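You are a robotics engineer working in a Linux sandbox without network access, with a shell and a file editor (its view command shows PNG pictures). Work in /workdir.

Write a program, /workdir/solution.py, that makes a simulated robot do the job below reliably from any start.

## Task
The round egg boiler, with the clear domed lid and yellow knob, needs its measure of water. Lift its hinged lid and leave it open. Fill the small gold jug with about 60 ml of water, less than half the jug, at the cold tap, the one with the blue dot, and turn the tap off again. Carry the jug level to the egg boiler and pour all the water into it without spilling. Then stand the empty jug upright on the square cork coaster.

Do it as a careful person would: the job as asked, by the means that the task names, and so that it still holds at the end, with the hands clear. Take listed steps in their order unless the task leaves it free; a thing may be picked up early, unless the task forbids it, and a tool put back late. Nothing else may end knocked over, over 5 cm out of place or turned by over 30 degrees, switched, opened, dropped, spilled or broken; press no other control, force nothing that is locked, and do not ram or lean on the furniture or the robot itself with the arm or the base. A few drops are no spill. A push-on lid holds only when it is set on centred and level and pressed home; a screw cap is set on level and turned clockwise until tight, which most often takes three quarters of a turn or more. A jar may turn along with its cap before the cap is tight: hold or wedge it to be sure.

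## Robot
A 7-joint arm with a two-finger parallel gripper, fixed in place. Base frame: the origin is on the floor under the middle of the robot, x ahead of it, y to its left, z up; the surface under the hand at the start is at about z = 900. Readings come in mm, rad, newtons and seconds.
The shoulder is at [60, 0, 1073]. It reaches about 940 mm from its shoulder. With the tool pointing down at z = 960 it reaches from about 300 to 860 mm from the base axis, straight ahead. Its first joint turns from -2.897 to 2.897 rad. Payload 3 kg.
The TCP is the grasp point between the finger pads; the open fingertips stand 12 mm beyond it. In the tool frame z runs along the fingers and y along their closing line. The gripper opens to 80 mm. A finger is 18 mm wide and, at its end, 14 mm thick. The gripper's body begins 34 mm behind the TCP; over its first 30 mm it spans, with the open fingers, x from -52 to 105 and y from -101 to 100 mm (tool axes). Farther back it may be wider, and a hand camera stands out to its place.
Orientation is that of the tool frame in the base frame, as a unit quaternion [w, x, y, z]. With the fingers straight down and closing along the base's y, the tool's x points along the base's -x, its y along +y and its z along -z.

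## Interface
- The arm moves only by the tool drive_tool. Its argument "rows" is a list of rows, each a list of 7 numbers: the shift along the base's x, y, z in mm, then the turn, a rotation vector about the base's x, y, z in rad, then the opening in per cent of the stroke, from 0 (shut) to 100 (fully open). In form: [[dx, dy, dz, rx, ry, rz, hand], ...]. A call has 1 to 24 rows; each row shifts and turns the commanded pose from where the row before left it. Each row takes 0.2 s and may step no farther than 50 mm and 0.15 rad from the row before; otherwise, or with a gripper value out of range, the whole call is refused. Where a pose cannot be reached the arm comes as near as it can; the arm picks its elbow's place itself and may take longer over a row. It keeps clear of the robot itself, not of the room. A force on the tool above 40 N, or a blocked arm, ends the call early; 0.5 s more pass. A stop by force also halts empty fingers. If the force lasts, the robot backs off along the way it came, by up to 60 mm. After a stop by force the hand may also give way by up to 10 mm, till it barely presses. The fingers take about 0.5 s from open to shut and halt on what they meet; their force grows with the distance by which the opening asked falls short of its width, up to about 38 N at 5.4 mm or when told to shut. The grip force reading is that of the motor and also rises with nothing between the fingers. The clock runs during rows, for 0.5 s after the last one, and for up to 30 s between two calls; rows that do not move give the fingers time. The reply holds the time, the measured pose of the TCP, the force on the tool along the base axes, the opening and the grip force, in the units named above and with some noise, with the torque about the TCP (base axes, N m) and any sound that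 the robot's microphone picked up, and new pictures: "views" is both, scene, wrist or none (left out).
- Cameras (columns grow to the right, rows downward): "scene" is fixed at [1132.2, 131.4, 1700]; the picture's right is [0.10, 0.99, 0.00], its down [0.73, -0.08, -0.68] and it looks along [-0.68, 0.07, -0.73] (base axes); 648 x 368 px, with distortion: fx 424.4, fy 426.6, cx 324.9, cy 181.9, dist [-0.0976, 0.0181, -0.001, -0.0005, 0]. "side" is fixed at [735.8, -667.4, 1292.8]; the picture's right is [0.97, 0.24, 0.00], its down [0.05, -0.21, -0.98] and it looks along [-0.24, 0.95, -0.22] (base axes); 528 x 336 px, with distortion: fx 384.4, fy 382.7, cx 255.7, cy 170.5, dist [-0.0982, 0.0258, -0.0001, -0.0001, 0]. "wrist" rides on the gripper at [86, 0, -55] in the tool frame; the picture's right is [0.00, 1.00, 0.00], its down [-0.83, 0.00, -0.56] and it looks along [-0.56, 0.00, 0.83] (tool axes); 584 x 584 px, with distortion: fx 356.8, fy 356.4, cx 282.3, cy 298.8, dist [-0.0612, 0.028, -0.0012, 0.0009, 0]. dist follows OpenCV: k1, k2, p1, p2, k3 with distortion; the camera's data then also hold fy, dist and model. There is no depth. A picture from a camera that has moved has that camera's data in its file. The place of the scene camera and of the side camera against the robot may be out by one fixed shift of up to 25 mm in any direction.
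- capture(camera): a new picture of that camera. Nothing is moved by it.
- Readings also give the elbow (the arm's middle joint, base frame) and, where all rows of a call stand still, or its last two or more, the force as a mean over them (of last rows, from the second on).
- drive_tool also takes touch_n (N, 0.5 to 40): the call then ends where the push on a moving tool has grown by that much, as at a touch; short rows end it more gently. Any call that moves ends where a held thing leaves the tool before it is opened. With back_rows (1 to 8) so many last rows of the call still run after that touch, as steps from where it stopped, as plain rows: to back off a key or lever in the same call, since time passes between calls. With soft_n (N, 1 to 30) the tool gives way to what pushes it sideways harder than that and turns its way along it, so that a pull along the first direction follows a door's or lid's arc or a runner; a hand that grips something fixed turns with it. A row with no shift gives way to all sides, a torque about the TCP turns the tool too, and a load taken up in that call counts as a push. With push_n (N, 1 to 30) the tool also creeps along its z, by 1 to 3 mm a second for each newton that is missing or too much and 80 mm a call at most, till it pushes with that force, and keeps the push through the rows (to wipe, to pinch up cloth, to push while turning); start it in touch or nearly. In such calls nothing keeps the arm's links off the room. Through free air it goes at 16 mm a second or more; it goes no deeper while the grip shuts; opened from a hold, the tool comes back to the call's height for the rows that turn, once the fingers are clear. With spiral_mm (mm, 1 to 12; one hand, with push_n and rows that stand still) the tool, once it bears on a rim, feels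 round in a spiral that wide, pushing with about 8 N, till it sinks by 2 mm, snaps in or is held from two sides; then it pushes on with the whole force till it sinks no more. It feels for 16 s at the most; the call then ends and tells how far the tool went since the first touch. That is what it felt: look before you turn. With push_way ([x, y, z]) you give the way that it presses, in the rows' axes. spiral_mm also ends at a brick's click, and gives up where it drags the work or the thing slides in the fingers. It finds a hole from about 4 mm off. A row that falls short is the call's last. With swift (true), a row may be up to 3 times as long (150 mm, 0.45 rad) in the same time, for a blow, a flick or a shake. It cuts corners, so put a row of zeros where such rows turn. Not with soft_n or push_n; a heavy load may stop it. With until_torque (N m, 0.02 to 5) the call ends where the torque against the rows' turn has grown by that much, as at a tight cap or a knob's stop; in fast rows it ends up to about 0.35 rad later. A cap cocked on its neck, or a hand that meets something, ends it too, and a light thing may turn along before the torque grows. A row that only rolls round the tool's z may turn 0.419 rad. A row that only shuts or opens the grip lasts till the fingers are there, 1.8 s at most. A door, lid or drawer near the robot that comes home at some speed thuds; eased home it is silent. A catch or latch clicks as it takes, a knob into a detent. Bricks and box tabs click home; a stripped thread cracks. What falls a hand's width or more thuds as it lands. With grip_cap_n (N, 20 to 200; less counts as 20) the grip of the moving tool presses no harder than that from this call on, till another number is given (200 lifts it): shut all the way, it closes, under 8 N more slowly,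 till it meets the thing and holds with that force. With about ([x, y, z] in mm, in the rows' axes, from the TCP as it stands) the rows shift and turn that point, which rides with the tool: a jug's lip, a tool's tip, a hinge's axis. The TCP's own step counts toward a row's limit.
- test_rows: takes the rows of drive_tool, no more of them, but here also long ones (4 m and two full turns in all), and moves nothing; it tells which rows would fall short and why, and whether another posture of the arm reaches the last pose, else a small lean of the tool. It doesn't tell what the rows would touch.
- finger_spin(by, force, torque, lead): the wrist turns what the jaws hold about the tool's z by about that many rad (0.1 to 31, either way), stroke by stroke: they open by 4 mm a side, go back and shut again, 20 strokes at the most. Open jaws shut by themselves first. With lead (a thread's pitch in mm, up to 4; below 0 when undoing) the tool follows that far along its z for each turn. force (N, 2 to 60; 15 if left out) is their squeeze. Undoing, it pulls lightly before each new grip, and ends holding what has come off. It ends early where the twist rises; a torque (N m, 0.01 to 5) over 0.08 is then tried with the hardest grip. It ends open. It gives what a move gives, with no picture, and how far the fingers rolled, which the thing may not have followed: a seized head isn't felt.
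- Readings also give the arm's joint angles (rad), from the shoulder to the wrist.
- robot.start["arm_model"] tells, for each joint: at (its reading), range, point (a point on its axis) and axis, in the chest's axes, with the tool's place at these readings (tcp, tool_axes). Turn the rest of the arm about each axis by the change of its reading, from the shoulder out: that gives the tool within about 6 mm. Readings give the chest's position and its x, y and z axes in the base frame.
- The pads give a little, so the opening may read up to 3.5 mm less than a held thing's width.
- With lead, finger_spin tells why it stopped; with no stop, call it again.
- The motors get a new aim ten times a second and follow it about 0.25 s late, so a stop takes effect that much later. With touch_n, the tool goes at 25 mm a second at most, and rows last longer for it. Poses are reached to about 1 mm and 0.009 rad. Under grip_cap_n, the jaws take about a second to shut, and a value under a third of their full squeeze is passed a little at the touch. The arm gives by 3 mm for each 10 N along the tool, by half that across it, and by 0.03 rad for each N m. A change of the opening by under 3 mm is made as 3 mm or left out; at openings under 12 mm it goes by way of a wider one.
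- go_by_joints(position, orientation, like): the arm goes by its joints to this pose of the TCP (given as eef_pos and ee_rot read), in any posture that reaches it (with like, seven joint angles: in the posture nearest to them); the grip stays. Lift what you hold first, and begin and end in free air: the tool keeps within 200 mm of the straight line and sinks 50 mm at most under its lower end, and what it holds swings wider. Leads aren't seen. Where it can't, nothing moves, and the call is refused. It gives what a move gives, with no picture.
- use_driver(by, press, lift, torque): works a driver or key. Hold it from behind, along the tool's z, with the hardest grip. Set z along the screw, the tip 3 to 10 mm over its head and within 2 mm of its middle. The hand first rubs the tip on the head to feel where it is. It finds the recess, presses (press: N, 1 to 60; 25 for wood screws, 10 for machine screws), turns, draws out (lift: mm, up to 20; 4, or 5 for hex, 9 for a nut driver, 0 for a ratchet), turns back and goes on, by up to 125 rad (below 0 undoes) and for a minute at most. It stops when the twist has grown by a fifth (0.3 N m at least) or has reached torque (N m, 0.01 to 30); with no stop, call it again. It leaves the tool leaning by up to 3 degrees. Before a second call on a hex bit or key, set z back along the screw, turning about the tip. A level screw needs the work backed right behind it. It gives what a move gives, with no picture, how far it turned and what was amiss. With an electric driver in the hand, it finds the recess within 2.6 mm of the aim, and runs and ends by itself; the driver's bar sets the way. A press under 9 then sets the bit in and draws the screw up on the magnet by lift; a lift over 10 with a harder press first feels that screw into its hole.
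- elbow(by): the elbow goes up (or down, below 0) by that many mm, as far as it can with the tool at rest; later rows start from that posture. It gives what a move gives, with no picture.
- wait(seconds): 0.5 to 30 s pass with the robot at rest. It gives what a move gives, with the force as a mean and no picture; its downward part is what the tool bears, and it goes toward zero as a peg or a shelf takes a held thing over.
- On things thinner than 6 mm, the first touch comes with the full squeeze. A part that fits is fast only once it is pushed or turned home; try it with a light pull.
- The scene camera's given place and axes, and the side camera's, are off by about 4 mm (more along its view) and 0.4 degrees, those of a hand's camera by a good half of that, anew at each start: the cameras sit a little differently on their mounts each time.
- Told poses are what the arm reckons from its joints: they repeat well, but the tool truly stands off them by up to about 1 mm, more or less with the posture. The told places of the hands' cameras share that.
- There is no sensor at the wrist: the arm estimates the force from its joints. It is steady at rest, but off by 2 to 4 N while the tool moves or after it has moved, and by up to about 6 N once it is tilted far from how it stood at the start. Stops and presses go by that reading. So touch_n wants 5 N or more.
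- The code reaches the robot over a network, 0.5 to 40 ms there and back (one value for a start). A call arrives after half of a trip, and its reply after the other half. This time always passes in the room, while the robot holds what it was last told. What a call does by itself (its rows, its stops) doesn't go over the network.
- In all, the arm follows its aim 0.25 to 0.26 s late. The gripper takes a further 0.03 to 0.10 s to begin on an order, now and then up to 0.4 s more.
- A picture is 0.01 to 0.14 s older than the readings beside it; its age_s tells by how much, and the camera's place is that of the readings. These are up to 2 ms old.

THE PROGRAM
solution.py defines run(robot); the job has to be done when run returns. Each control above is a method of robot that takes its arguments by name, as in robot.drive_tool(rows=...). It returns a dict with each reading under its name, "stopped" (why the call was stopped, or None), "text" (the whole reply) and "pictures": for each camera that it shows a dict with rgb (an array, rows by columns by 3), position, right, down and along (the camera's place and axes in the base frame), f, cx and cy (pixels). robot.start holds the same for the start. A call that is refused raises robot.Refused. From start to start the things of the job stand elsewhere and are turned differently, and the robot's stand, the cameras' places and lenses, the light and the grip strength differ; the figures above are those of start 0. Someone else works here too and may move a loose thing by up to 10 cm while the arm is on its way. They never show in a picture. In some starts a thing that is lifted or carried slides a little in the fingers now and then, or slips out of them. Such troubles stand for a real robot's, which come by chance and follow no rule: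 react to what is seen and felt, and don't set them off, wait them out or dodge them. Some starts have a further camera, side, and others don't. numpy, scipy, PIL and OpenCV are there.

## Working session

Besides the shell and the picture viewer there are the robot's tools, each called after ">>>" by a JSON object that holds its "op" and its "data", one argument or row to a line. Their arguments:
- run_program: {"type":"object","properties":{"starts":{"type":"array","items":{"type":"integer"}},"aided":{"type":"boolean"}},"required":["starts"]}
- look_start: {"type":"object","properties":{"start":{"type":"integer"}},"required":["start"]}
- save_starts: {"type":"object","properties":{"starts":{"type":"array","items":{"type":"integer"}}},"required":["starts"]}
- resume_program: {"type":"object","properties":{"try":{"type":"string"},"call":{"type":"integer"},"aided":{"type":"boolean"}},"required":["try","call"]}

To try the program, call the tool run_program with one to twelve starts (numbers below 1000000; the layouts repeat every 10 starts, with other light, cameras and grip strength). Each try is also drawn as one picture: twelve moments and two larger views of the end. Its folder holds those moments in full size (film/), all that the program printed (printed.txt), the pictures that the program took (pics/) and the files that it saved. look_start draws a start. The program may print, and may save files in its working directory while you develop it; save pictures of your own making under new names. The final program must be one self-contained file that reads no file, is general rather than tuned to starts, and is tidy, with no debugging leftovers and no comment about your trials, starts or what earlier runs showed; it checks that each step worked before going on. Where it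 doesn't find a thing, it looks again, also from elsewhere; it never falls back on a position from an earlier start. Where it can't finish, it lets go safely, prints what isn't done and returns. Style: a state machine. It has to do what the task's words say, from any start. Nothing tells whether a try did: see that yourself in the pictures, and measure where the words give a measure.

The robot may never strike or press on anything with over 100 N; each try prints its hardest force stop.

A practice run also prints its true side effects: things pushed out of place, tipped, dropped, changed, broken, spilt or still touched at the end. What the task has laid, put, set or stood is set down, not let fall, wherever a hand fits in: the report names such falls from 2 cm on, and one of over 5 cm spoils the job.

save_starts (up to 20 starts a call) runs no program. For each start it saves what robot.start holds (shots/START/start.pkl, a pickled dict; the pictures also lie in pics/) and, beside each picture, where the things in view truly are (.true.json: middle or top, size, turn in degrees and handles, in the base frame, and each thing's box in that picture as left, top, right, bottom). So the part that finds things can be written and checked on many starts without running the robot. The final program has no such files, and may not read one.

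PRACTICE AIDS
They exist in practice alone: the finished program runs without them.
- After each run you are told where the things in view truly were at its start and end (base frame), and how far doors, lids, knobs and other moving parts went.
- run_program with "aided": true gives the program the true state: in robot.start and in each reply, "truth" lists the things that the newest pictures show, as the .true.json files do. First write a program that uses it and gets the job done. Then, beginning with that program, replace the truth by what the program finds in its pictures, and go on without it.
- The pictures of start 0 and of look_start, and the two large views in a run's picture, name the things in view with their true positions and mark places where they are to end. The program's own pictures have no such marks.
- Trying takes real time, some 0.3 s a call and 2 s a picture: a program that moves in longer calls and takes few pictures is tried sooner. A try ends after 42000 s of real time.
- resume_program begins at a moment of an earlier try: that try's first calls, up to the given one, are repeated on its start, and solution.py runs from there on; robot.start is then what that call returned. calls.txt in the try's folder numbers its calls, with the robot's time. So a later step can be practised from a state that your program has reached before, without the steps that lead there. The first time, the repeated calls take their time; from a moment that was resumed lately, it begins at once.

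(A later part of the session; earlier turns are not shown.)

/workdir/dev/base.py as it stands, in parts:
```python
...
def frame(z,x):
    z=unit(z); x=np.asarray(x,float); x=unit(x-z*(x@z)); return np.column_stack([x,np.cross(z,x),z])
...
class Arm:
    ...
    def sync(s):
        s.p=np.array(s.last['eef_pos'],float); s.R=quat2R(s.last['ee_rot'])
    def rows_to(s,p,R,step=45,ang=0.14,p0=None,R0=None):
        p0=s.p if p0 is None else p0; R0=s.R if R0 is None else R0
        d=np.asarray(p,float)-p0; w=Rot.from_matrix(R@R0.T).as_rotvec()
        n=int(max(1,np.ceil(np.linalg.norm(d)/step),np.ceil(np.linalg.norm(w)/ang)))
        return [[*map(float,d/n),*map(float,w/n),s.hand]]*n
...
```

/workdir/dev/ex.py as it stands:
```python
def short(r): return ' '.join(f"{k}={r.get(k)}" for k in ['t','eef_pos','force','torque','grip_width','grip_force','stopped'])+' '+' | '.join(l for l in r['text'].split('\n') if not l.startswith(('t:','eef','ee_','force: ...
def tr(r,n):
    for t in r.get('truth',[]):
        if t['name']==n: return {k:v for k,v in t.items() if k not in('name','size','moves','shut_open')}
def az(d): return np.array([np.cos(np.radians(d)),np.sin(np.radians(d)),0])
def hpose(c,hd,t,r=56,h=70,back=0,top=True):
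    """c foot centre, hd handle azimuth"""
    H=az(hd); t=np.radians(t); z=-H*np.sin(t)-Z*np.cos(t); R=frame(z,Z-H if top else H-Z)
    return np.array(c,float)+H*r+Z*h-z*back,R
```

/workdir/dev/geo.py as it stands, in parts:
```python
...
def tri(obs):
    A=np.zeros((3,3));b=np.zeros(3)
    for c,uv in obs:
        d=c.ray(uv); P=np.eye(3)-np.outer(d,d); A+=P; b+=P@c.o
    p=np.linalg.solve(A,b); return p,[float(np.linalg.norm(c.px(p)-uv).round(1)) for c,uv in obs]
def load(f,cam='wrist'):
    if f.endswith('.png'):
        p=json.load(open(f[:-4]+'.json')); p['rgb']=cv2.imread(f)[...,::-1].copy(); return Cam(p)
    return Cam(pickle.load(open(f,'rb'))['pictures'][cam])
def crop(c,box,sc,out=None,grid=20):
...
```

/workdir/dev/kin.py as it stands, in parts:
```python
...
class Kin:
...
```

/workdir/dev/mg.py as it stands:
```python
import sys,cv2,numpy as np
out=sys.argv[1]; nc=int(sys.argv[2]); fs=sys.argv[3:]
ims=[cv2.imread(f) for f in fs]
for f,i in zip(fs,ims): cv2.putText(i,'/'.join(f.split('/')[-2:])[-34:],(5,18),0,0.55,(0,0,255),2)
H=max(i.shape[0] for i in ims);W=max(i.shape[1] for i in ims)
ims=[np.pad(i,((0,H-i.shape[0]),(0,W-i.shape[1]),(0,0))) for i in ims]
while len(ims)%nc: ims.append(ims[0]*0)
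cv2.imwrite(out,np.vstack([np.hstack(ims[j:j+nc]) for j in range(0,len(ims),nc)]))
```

View /workdir/dev/m.png

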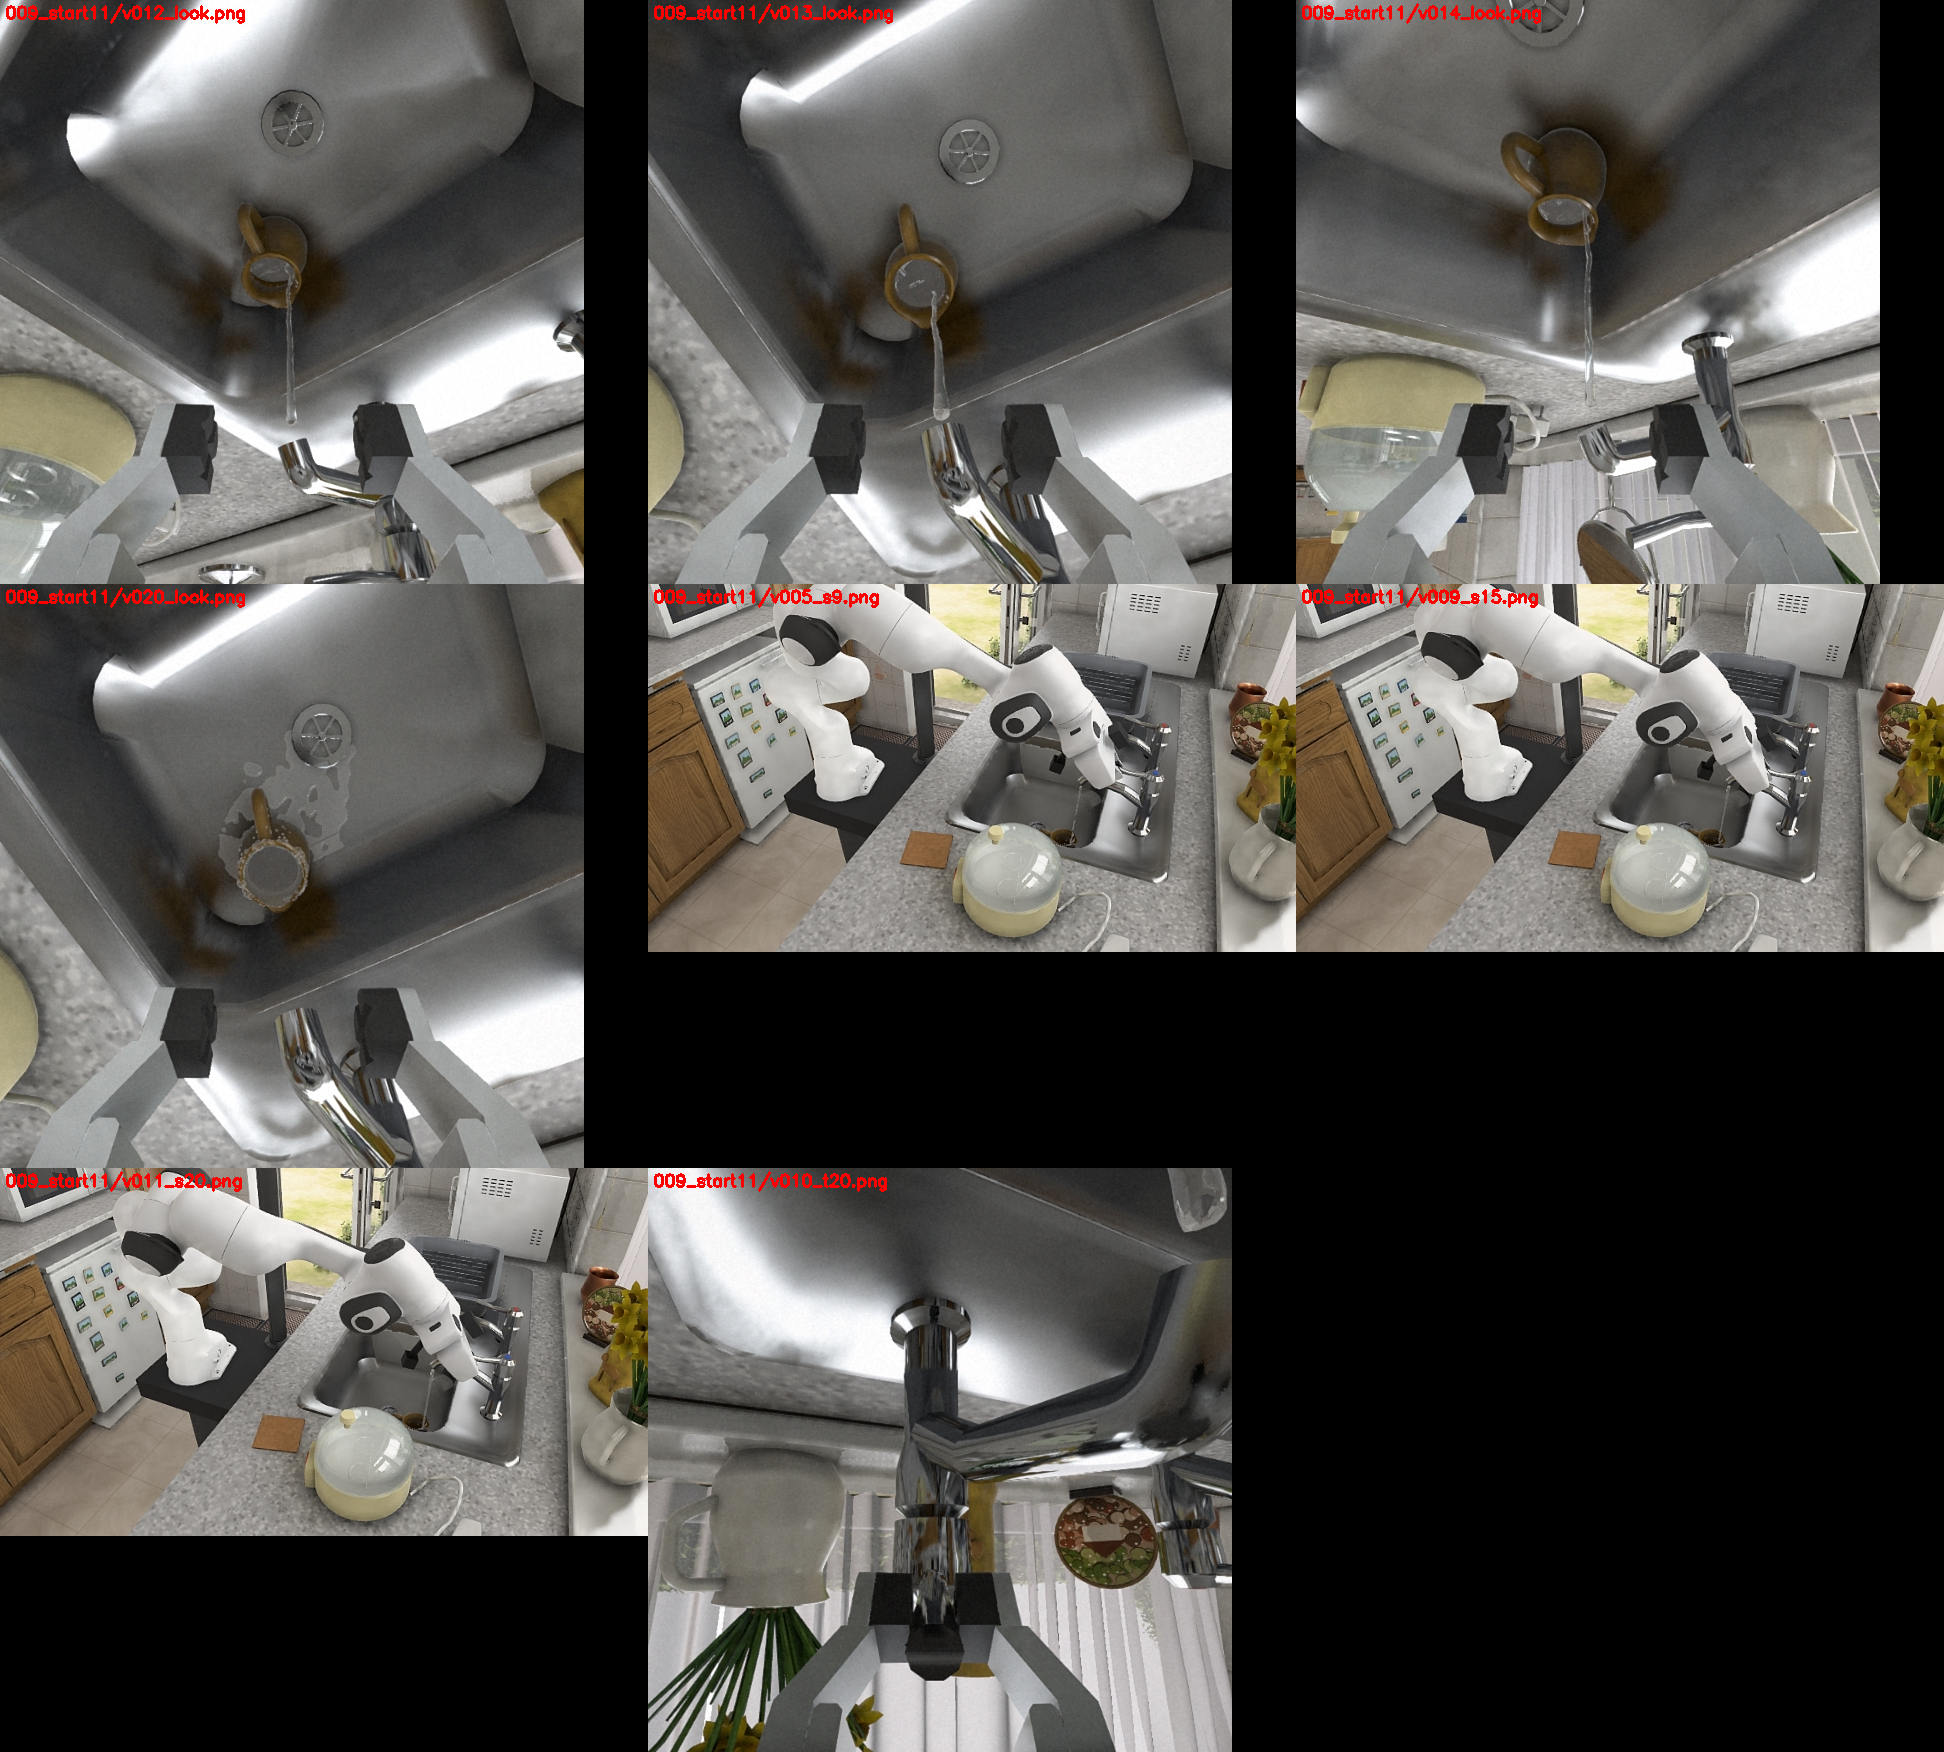

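```bash
cd /workdir/dev; cat > t4.py <<'E'
from geo import *
R='../runs/009_start11/'
C=[load(R+f'{i:03d}_look.pkl') for i in (12,13,14,20)]
print(tri([(C[0],(291,420)),(C[1],(293,413)),(C[2],(293,400))]))
print(tri([(C[0],(289,280)),(C[1],(286,295)),(C[2],(290,220))]))
print(tri([(C[0],(293,442)),(C[1],(294,428)),(C[2],(296,432))]))
ims=[crop(c,(220,190,360,480),3) for c in C]
cv2.imwrite('m.png',np.hstack(ims))
fs=sorted(glob.glob(R+'0*_s*.pkl'))
ims=[crop(load(f,'scene'),(390,170,470,280),4) for f in fs]
cv2.imwrite('m2.png',np.hstack(ims))
E
python3 t4.py; cd ..; python3 dev/mg.py dev/m3.png 6 runs/009_start11/v*_t*.png
```

```text
(array([ 99.28106728, 683.01968337, 973.98574032]), [1.4, 3.8, 1.6])
(array([ 93.77002855, 675.63231085, 827.40535523]), [1.6, 2.4, 3.8])
(array([ 95.32690398, 679.21713796, 993.42488197]), [1.1, 1.8, 2.3])
```

View /workdir/dev/m.png

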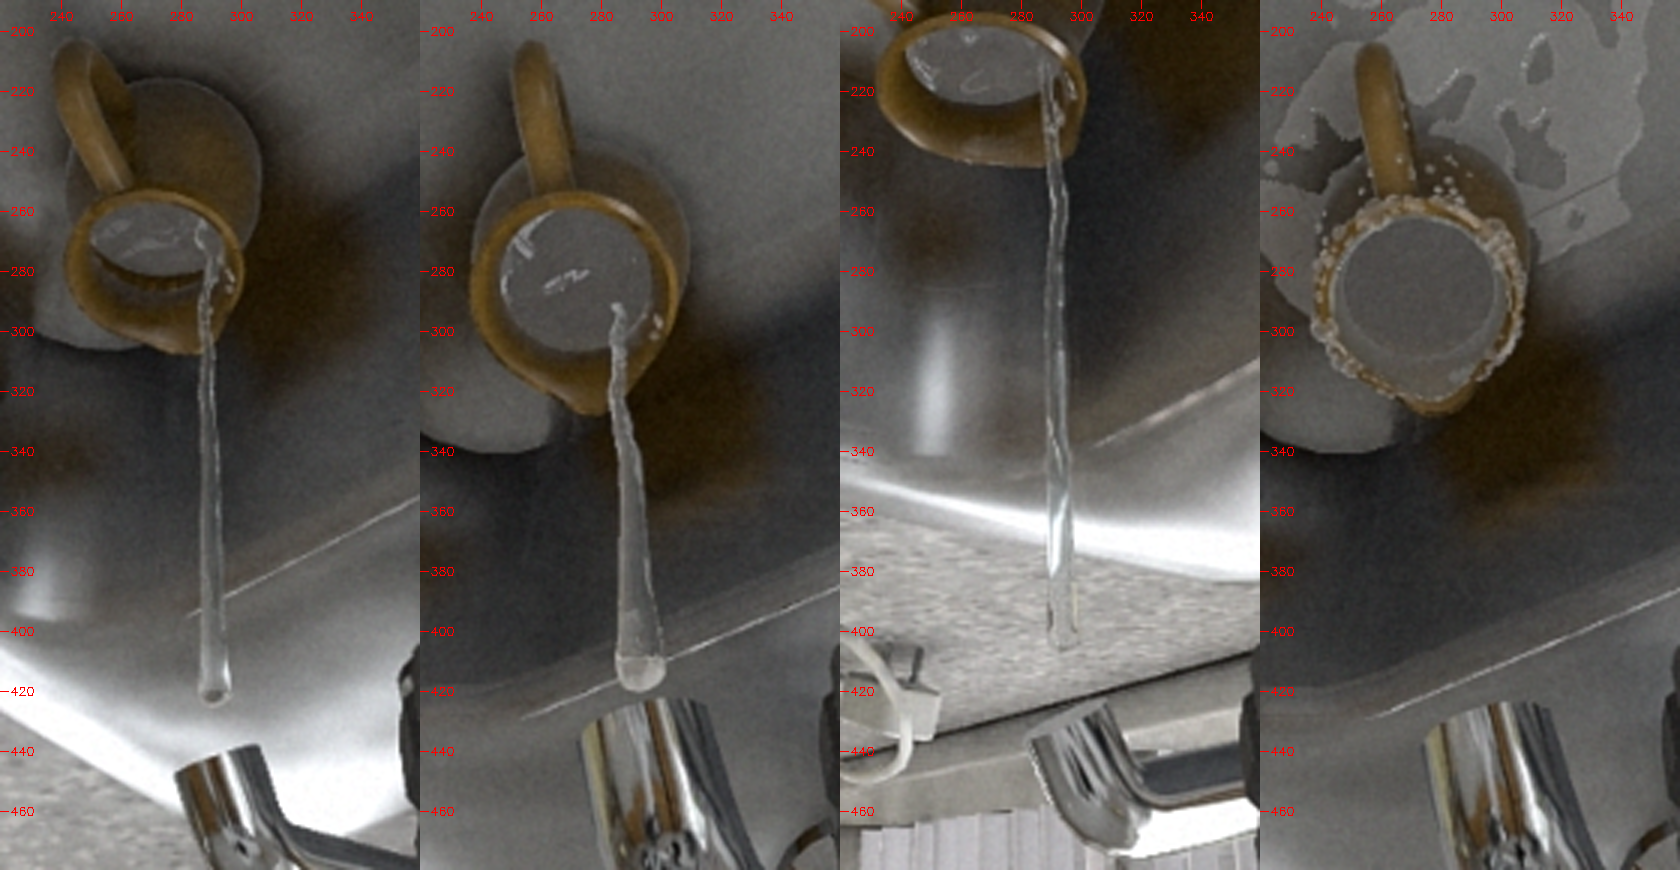

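View /workdir/dev/m2.png

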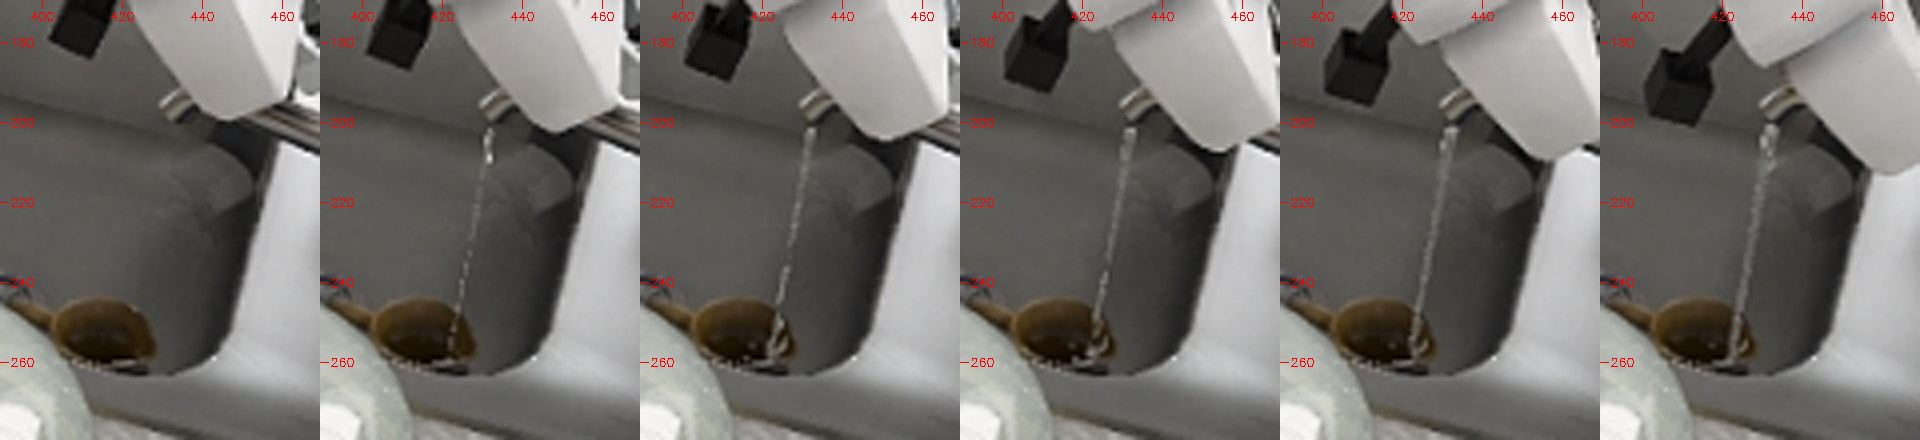

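```bash
cd /workdir; cat > dev/e8.py <<'E'
def run(robot):
    a=Arm(robot); k=Kin(robot.start); log=[]
    def slow(p,R,one=True):
        rows=a.rows_to(p,R,40,0.12)
        t=robot.test_rows(rows=a.rows_to(p,R,400,1.0)); print('TEST',t)
        for ch in ([[r] for r in rows] if one else [rows[i:i+24] for i in range(0,len(rows),24)]):
            q0=a.last['joint angles']
            a.last=robot.drive_tool(rows=ch); log.append((q0,ch,a.last['joint angles'],a.last['eef_pos'],a.last['ee_rot'],a.last['t']))
            if 'reach' in a.last['text']: print(a.last['text']); break
        a.sync(); print(short(a.last))
    def tool(p,d,t,top=True):
        H=-az(d); t=np.radians(t); return np.array(p,float),frame(-H*np.sin(t)-Z*np.cos(t),Z-H if top else H-Z)
    a.hand=0
    for d in [170,100,60]: slow(*tool([60,560,1150],d+120,0))
    slow(*tool([60,560,1150],110,0)); slow(*tool([60,560,1150],60,0))
    slow(*tool([60,580,1100],60,45)); slow(*tool([70,600,880],60,45)); slow(*tool([60,580,1100],60,45))
    slow(*tool([250,450,1150],-20,45)); slow(*tool([350,450,1150],-20,0)); slow(*tool([400,450,1150],-20,-75));slow(*tool([350,450,1150],-20,0))
    slow(*tool([350,350,1150],-20,45)); slow(*tool([450,250,1150],-120,45)); slow(*tool([450,250,1150],-220,45))
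    slow(*tool([450,250,1150],-120,45),False);slow(*tool([250,450,1150],-20,45),False);slow(*tool([60,580,1100],60,45),False); slow(*tool([70,600,880],60,45),False)
    print(robot.test_rows(rows=[[0,0,200,0,0,0,0],[0,500,0,0,0,0,0],[0,-500,0,0,0,0,0]]))
    print(robot.test_rows(rows=[[0,0,200,0,0,0,0],[0,0,0,0,0,1.5,0]]))
    pickle.dump(log,open('log.pkl','wb'))
E
cat dev/base.py dev/kin.py dev/ex.py dev/e8.py > solution.py
```

```text
(no output)
```

>>> {"op": "run_program", "data": {
  "starts": [1],
  "aided": true
}}

```text
start 1: the program ran to its end; ended at 97 s after 138 calls; force stops 0; side effects: none; picture: runs/010_start1/film.png
truly, at the start (base frame, mm): egg boiler lid middle [365.0, 616.0, 1014.0], turned to -0.0 degrees (shut 0.0, open 95.0); gilt cream jug middle [468.0, 422.0, 943.0], turned -60.0 degrees; egg boiler middle [366.0, 612.0, 935.0], turned 12.0 degrees; cork coaster middle [316.0, 428.0, 902.0], turned -166.0 degrees; cold tap middle [100.0, 805.0, 1035.0], turned to 0.0 degrees (shut 0.0, open 90.0)
truly, at the end (base frame, mm): egg boiler lid middle [365.0, 616.0, 1014.0], turned to -0.0 degrees (shut 0.0, open 95.0); gilt cream jug middle [468.0, 422.0, 943.0], turned -60.0 degrees; egg boiler middle [366.0, 612.0, 935.0], turned 12.0 degrees; cork coaster middle [316.0, 428.0, 902.0], turned -166.0 degrees; cold tap middle [100.0, 805.0, 1035.0], turned to 0.0 degrees (shut 0.0, open 90.0); hot tap middle [-90.0, 811.0, 1035.0], turned to 0.0 degrees (shut 0.0, open 90.0); egg boiler switch middle [374.0, 518.0, 932.0], turned to 0.0 degrees (shut 0.0, open 18.0); sink plug middle [-190.0, 820.0, 918.0], turned 90.0 degrees; egg boiler cord middle [409.0, 769.0, 934.0]; egg boiler plug middle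 [416.0, 810.0, 921.0], turned 86.0 degrees
truly, parts that move: egg boiler lid turns from 0 (shut) to 95 (open) degrees: -0 at the start, -0 to -0 on the way, -0 at the end; cold tap turns from 0 (shut) to 90 (open) degrees: 0 at the start, 0 to 0 on the way, 0 at the end; egg boiler switch turns from 0 (shut) to 18 (open) degrees: 0 at the start, 0 to 0 on the way, 0 at the end; hot tap turns from 0 (shut) to 90 (open) degrees: 0 at the start, 0 to 0 on the way, 0 at the end; soap drawer slides from 0 (shut) to 180 (open) mm: 0 at the start, 0 to 0 on the way, 0 at the end
[373.0, 521.0, 932.0], 'now': 0.0, 'shut_open': [0.0, 18.0]}, {'name': 'sink plug', 'centre': [-190.0, 820.0, 918.0], 'size': [48.0, 48.0, 30.0], 'yaw': 90.0, 'tilt': 0, 'foot_top_z': [903.0, 933.0], 'handles': [[-190.0, 820.0, 927.0]]}, {'name': 'egg boiler cord', 'centre': [409.0, 769.0, 934.0], 'corners': [[328.0, 758.0, 937.0], [367.0, 706.0, 912.0], [492.0, 773.0, 911.0], [481.0, 809.0, 906.0]], 'top_z': 968.0}, {'name': 'egg boiler plug', 'centre': [416.0, 810.0, 921.0], 'size': [44.0, 42.0, 43.0], 'yaw': 86.0, 'tilt': 19, 'foot_top_z': [893.0, 948.0]}], 'pictures': {}}
{'stopped': None, 'text': 'every row is in reach', 'every row is in reach': '', 'truth': [{'name': 'egg boiler lid', 'centre': [365.0, 616.0, 1014.0], 'handles': [[371.0, 589.0, 1059.0]], 'moves': 'turns', 'axis': [-0.98, -0.2, 0.0], 'pivot': [347.0, 704.0, 972.0], 'now': -0.0, 'shut_open': [0.0, 95.0]}, {'name': 'gilt cream jug', 'centre': [468.0, 422.0, 943.0], 'size': [107.0, 71.0, 86.0], 'yaw': -60.0, 'tilt': 0, 'foot_top_z': [900.0, 986.0], 'handles': [[491.0, 382.0, 958.0]]}, {'name': 'egg boiler', 'centre': [366.0, 612.0, 935.0], 'size': [170.0, 182.0, 70.0], 'yaw': 12.0, 'tilt': 0, 'foot_top_z': [900.0, 970.0]}, {'name':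 'cork coaster', 'centre': [316.0, 428.0, 902.0], 'size': [90.0, 90.0, 5.0], 'yaw': -166.0, 'tilt': 0, 'foot_top_z': [900.0, 905.0]}, {'name': 'cold tap', 'centre': [100.0, 805.0, 1035.0], 'handles': [[100.0, 754.0, 1047.0]], 'moves': 'turns', 'axis': [0.0, 0.0, 1.0], 'pivot': [100.0, 816.0, 903.0], 'now': 0.0, 'shut_open': [0.0, 90.0]}, {'name': 'hot tap', 'centre': [-90.0, 811.0, 1035.0], 'handles': [[-90.0, 760.0, 1047.0]], 'moves': 'turns', 'axis': [0.0, 0.0, -1.0], 'pivot': [-90.0, 822.0, 903.0], 'now': 0.0, 'shut_open': [0.0, 90.0]}, {'name': 'egg boiler switch', 'centre': [374.0, 518.0, 932.0], 'handles': [[375.0, 514.0, 926.0]], 'moves': 'turns', 'axis': [0.98, 0.2, 0.0], 'pivot': [373.0, 521.0, 932.0], 'now': 0.0, 'shut_open': [0.0, 18.0]}, {'name': 'sink plug', 'centre': [-190.0, 820.0, 918.0], 'size': [48.0, 48.0, 30.0], 'yaw': 90.0, 'tilt': 0, 'foot_top_z': [903.0, 933.0], 'handles': [[-190.0, 820.0, 927.0]]}, {'name': 'egg boiler cord', 'centre': [409.0, 769.0, 934.0], 'corners': [[328.0, 758.0, 937.0], [367.0, 706.0, 912.0], [492.0, 773.0, 911.0], [481.0, 809.0, 906.0]], 'top_z': 968.0}, {'name': 'egg boiler plug', 'centre': [416.0, 810.0, 921.0], 'size': [44.0, 42.0, 43.0], 'yaw': 86.0, 'tilt': 19, 'foot_top_z': [893.0, 948.0]}], 'pictures': {}}
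```

```bash
cd /workdir; ls; ls dev runs shots shots/0; cat dev/base.py dev/kin.py dev/ex.py dev/geo.py dev/mg.py
```

```text
dev
pics
runs
shots
solution.py
start0
dev:
base.py
e1.py
e2.py
e3.py
e4.py
e5.py
e6.py
e7.py
e8.py
ex.py
geo.py
kin.py
m.png
m2.png
m3.png
m_scene.png
m_side.png
m_wrist.png
mg.py
mont.py
t1.py
t2.py
t3.py
t4.py
tr.py

runs:
002_start9
003_start4
004_start6
005_start1
006_start14
006_start4
007_start1
008_start11
009_start11
010_start1

shots:
0
1
10
11
12
13
14
15
16
17
18
19
2
3
4
5
6
7
8
9

shots/0:
pics
start.pkl
import numpy as np, cv2, pickle, time, os, sys
from scipy.spatial.transform import Rotation as Rot

def unit(v):
    v=np.asarray(v,float); return v/np.linalg.norm(v)
def quat2R(q): return Rot.from_quat([q[1],q[2],q[3],q[0]]).as_matrix()
def R2quat(R):
    q=Rot.from_matrix(R).as_quat(); return [float(q[3]),float(q[0]),float(q[1]),float(q[2])]
def rv(axis,a): return Rot.from_rotvec(unit(axis)*a).as_matrix()
def frame(z,x):
    z=unit(z); x=np.asarray(x,float); x=unit(x-z*(x@z)); return np.column_stack([x,np.cross(z,x),z])
Z=np.array([0,0,1.])
class Arm:
    def __init__(s,robot):
        s.r=robot; s.last=robot.start; s.p=np.array(s.last['eef_pos'],float); s.R=quat2R(s.last['ee_rot']); s.hand=100 if s.last['grip_width']>78 else 0
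        s.n=0
    def sync(s):
        s.p=np.array(s.last['eef_pos'],float); s.R=quat2R(s.last['ee_rot'])
    def rows_to(s,p,R,step=45,ang=0.14,p0=None,R0=None):
        p0=s.p if p0 is None else p0; R0=s.R if R0 is None else R0
        d=np.asarray(p,float)-p0; w=Rot.from_matrix(R@R0.T).as_rotvec()
        n=int(max(1,np.ceil(np.linalg.norm(d)/step),np.ceil(np.linalg.norm(w)/ang)))
        return [[*map(float,d/n),*map(float,w/n),s.hand]]*n
    def move(s,p,R=None,step=45,ang=0.14,**kw):
        R=s.R if R is None else R
        rows=s.rows_to(p,R,step,ang)
        for i in range(0,len(rows),24):
            s.last=s.r.drive_tool(rows=rows[i:i+24],**kw)
            if s.last['stopped']:
                print('STOP',s.last['text']); s.sync(); return False
        s.p=np.array(p,float); s.R=R
        e=np.linalg.norm(np.array(s.last['eef_pos'])-s.p)
        if e>4: print('short',e,s.last['text']); s.sync()
        return True
    def grip(s,h,n=1,**kw):
        s.hand=h; s.last=s.r.drive_tool(rows=[[0,0,0,0,0,0,h]]*n,**kw); return s.last
    def snap(s,name,cam='wrist'):
        r=s.r.capture(camera=cam); r['name']=name
        pickle.dump(r,open(f'{s.n:03d}_{name}.pkl','wb')); cv2.imwrite(f'v{s.n:03d}_{name}.png',r['pictures'][cam]['rgb'][...,::-1]); s.n+=1
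        return r
CAMP=np.array([86,0,-55.]); CAMA=unit([-0.5626,0,0.8268])
def look_pose(target,direction,dist,up):
    """tool pose such that the camera looks along direction at target; picture top toward up"""
    a=unit(direction); u=np.asarray(up,float); u=unit(u-a*(u@a))
    Cw=np.column_stack([np.cross(-u,a),-u,a])
    Ct=np.column_stack([[0,1,0],[-0.8268,0,-0.5626],CAMA])
    R=Cw@Ct.T; U,_,V=np.linalg.svd(R); R=U@V
    return np.asarray(target,float)-a*dist-R@CAMP,R
import numpy as np
from scipy.spatial.transform import Rotation as Rot
def rodr(a,t):
    x,y,z=a; c,s=np.cos(t),np.sin(t); C=1-c
    return np.array([[c+x*x*C,x*y*C-z*s,x*z*C+y*s],[y*x*C+z*s,c+y*y*C,y*z*C-x*s],[z*x*C-y*s,z*y*C+x*s,c+z*z*C]])
class Kin:
    def __init__(s,start):
        m=start['arm_model']; s.q0=np.array(m['at']); s.lim=np.array(m['range']); o=np.array(start['chest position'],float)
        s.pt=np.array(m['point'])+o; s.ax=np.array(m['axis']); s.ax/=np.linalg.norm(s.ax,axis=1)[:,None]
        s.tcp=np.array(m['tcp'])+o; U,_,V=np.linalg.svd(np.array(m['tool_axes']).T); s.R0=U@V
    def fk(s,q):
        R=np.eye(3); t=np.zeros(3); P=[];A=[]
        for i in range(7):
            P.append(R@s.pt[i]+t); A.append(R@s.ax[i])
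            Ri=rodr(s.ax[i],q[i]-s.q0[i]); t=t+R@(s.pt[i]-Ri@s.pt[i]); R=R@Ri
        return R@s.tcp+t,R@s.R0,np.array(P),np.array(A)
    def ik(s,p,R,q,it=60):
        q=np.array(q,float)
        for _ in range(it):
            t,Rc,P,A=s.fk(q)
            e=np.r_[(p-t)/300,Rot.from_matrix(R@Rc.T).as_rotvec()]
            if np.linalg.norm(e)<1e-3: return q,0
            J=np.vstack([np.cross(A,t-P).T/300,A.T])
            dq=J.T@np.linalg.solve(J@J.T+1e-3*np.eye(6),e)
            dq*=min(1,0.4/np.abs(dq).max())
            q=np.clip(q+dq,s.lim[:,0],s.lim[:,1]); q[3]=max(q[3],0.48)
        return q,np.linalg.norm(e)
def short(r): return ' '.join(f"{k}={r.get(k)}" for k in ['t','eef_pos','force','torque','grip_width','grip_force','stopped'])+' '+' | '.join(l for l in r['text'].split('\n') if not l.startswith(('t:','eef','ee_','force:','torque:','grip_','joints a','elbow','chest')))
def tr(r,n):
    for t in r.get('truth',[]):
        if t['name']==n: return {k:v for k,v in t.items() if k not in('name','size','moves','shut_open')}
def az(d): return np.array([np.cos(np.radians(d)),np.sin(np.radians(d)),0])
def hpose(c,hd,t,r=56,h=70,back=0,top=True):
    """c foot centre, hd handle azimuth"""
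    H=az(hd); t=np.radians(t); z=-H*np.sin(t)-Z*np.cos(t); R=frame(z,Z-H if top else H-Z)
    return np.array(c,float)+H*r+Z*h-z*back,R
import numpy as np, cv2, pickle, json, glob
class Cam:
    def __init__(s,p):
        s.rgb=p.get('rgb'); s.o=np.array(p['position'],float)
        M=np.array([p['right'],p['down'],p['along']],float); U,_,V=np.linalg.svd(M); s.M=U@V
        s.K=np.array([[p['f'],0,p['cx']],[0,p.get('fy',p['f']),p['cy']],[0,0,1.]]); s.d=np.array(p.get('dist',[0]*5),float)
    def px(s,P):
        P=np.asarray(P,float); sh=P.shape[:-1]; c=(P.reshape(-1,3)-s.o)@s.M.T
        x,y=c[:,0]/c[:,2],c[:,1]/c[:,2]; r=x*x+y*y; k1,k2,p1,p2,k3=s.d
        g=1+r*(k1+r*(k2+r*k3))
        u=x*g+2*p1*x*y+p2*(r+2*x*x); v=y*g+p1*(r+2*y*y)+2*p2*x*y
        return np.stack([s.K[0,0]*u+s.K[0,2],s.K[1,1]*v+s.K[1,2]],-1).reshape(*sh,2)
    def ray(s,uv):
        uv=np.asarray(uv,float); sh=uv.shape[:-1]
        n=cv2.undistortPointsIter(uv.reshape(-1,1,2),s.K,s.d,None,None,(3,20,1e-9)).reshape(-1,2)
        d=np.column_stack([n,np.ones(len(n))])@s.M
        return (d/np.linalg.norm(d,axis=1)[:,None]).reshape(*sh,3)
    def onz(s,uv,z):
        d=s.ray(uv); return s.o+d*((z-s.o[2])/d[...,2])[...,None]
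def tri(obs):
    A=np.zeros((3,3));b=np.zeros(3)
    for c,uv in obs:
        d=c.ray(uv); P=np.eye(3)-np.outer(d,d); A+=P; b+=P@c.o
    p=np.linalg.solve(A,b); return p,[float(np.linalg.norm(c.px(p)-uv).round(1)) for c,uv in obs]
def load(f,cam='wrist'):
    if f.endswith('.png'):
        p=json.load(open(f[:-4]+'.json')); p['rgb']=cv2.imread(f)[...,::-1].copy(); return Cam(p)
    return Cam(pickle.load(open(f,'rb'))['pictures'][cam])
def crop(c,box,sc,out=None,grid=20):
    x0,y0,x1,y1=box
    im=cv2.resize(c.rgb[y0:y1,x0:x1],None,fx=sc,fy=sc,interpolation=cv2.INTER_CUBIC)[...,::-1].copy()
    for x in range((x0//grid+1)*grid,x1,grid):
        X=int((x-x0+.5)*sc); cv2.line(im,(X,0),(X,8),(0,0,255),1); cv2.putText(im,str(x),(X-12,20),0,.4,(0,0,255),1)
    for y in range((y0//grid+1)*grid,y1,grid):
        Y=int((y-y0+.5)*sc); cv2.line(im,(0,Y),(8,Y),(0,0,255),1); cv2.putText(im,str(y),(10,Y+4),0,.4,(0,0,255),1)
    if out: cv2.imwrite(out,im)
    return im
def ortho(c,O,U,V,ur,vr,res):
    u=np.arange(ur[0],ur[1],res); v=np.arange(vr[0],vr[1],res)
    P=np.asarray(O,float)+u[None,:,None]*np.asarray(U,float)+v[:,None,None]*np.asarray(V,float)
    q=c.px(P).astype(np.float32)
    bad=((P-c.o)@c.M[2])<0.5*np.linalg.norm(P-c.o,axis=-1); q[bad]=-10
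    im=cv2.remap(c.rgb,q[...,0],q[...,1],cv2.INTER_CUBIC)[...,::-1].copy()
    return im,u,v
def gridded(c,O,U,V,ur,vr,res,g=20):
    im,u,v=ortho(c,O,U,V,ur,vr,res); ov=im.copy()
    for x in np.arange(np.ceil(ur[0]/g)*g,ur[1],g):
        X=int(round((x-ur[0])/res)); cv2.line(ov,(X,0),(X,im.shape[0]),(0,0,255),1); cv2.putText(im,str(int(x)),(X-12,12),0,.38,(255,0,0),1)
    for y in np.arange(np.ceil(vr[0]/g)*g,vr[1],g):
        Y=int(round((y-vr[0])/res)); cv2.line(ov,(0,Y),(im.shape[1],Y),(0,0,255),1); cv2.putText(im,str(int(y)),(2,Y+4),0,.38,(255,0,0),1)
    return cv2.addWeighted(im,.8,ov,.2,0)
import sys,cv2,numpy as np
out=sys.argv[1]; nc=int(sys.argv[2]); fs=sys.argv[3:]
ims=[cv2.imread(f) for f in fs]
for f,i in zip(fs,ims): cv2.putText(i,'/'.join(f.split('/')[-2:])[-34:],(5,18),0,0.55,(0,0,255),2)
H=max(i.shape[0] for i in ims);W=max(i.shape[1] for i in ims)
ims=[np.pad(i,((0,H-i.shape[0]),(0,W-i.shape[1]),(0,0))) for i in ims]
while len(ims)%nc: ims.append(ims[0]*0)
cv2.imwrite(out,np.vstack([np.hstack(ims[j:j+nc]) for j in range(0,len(ims),nc)]))
```

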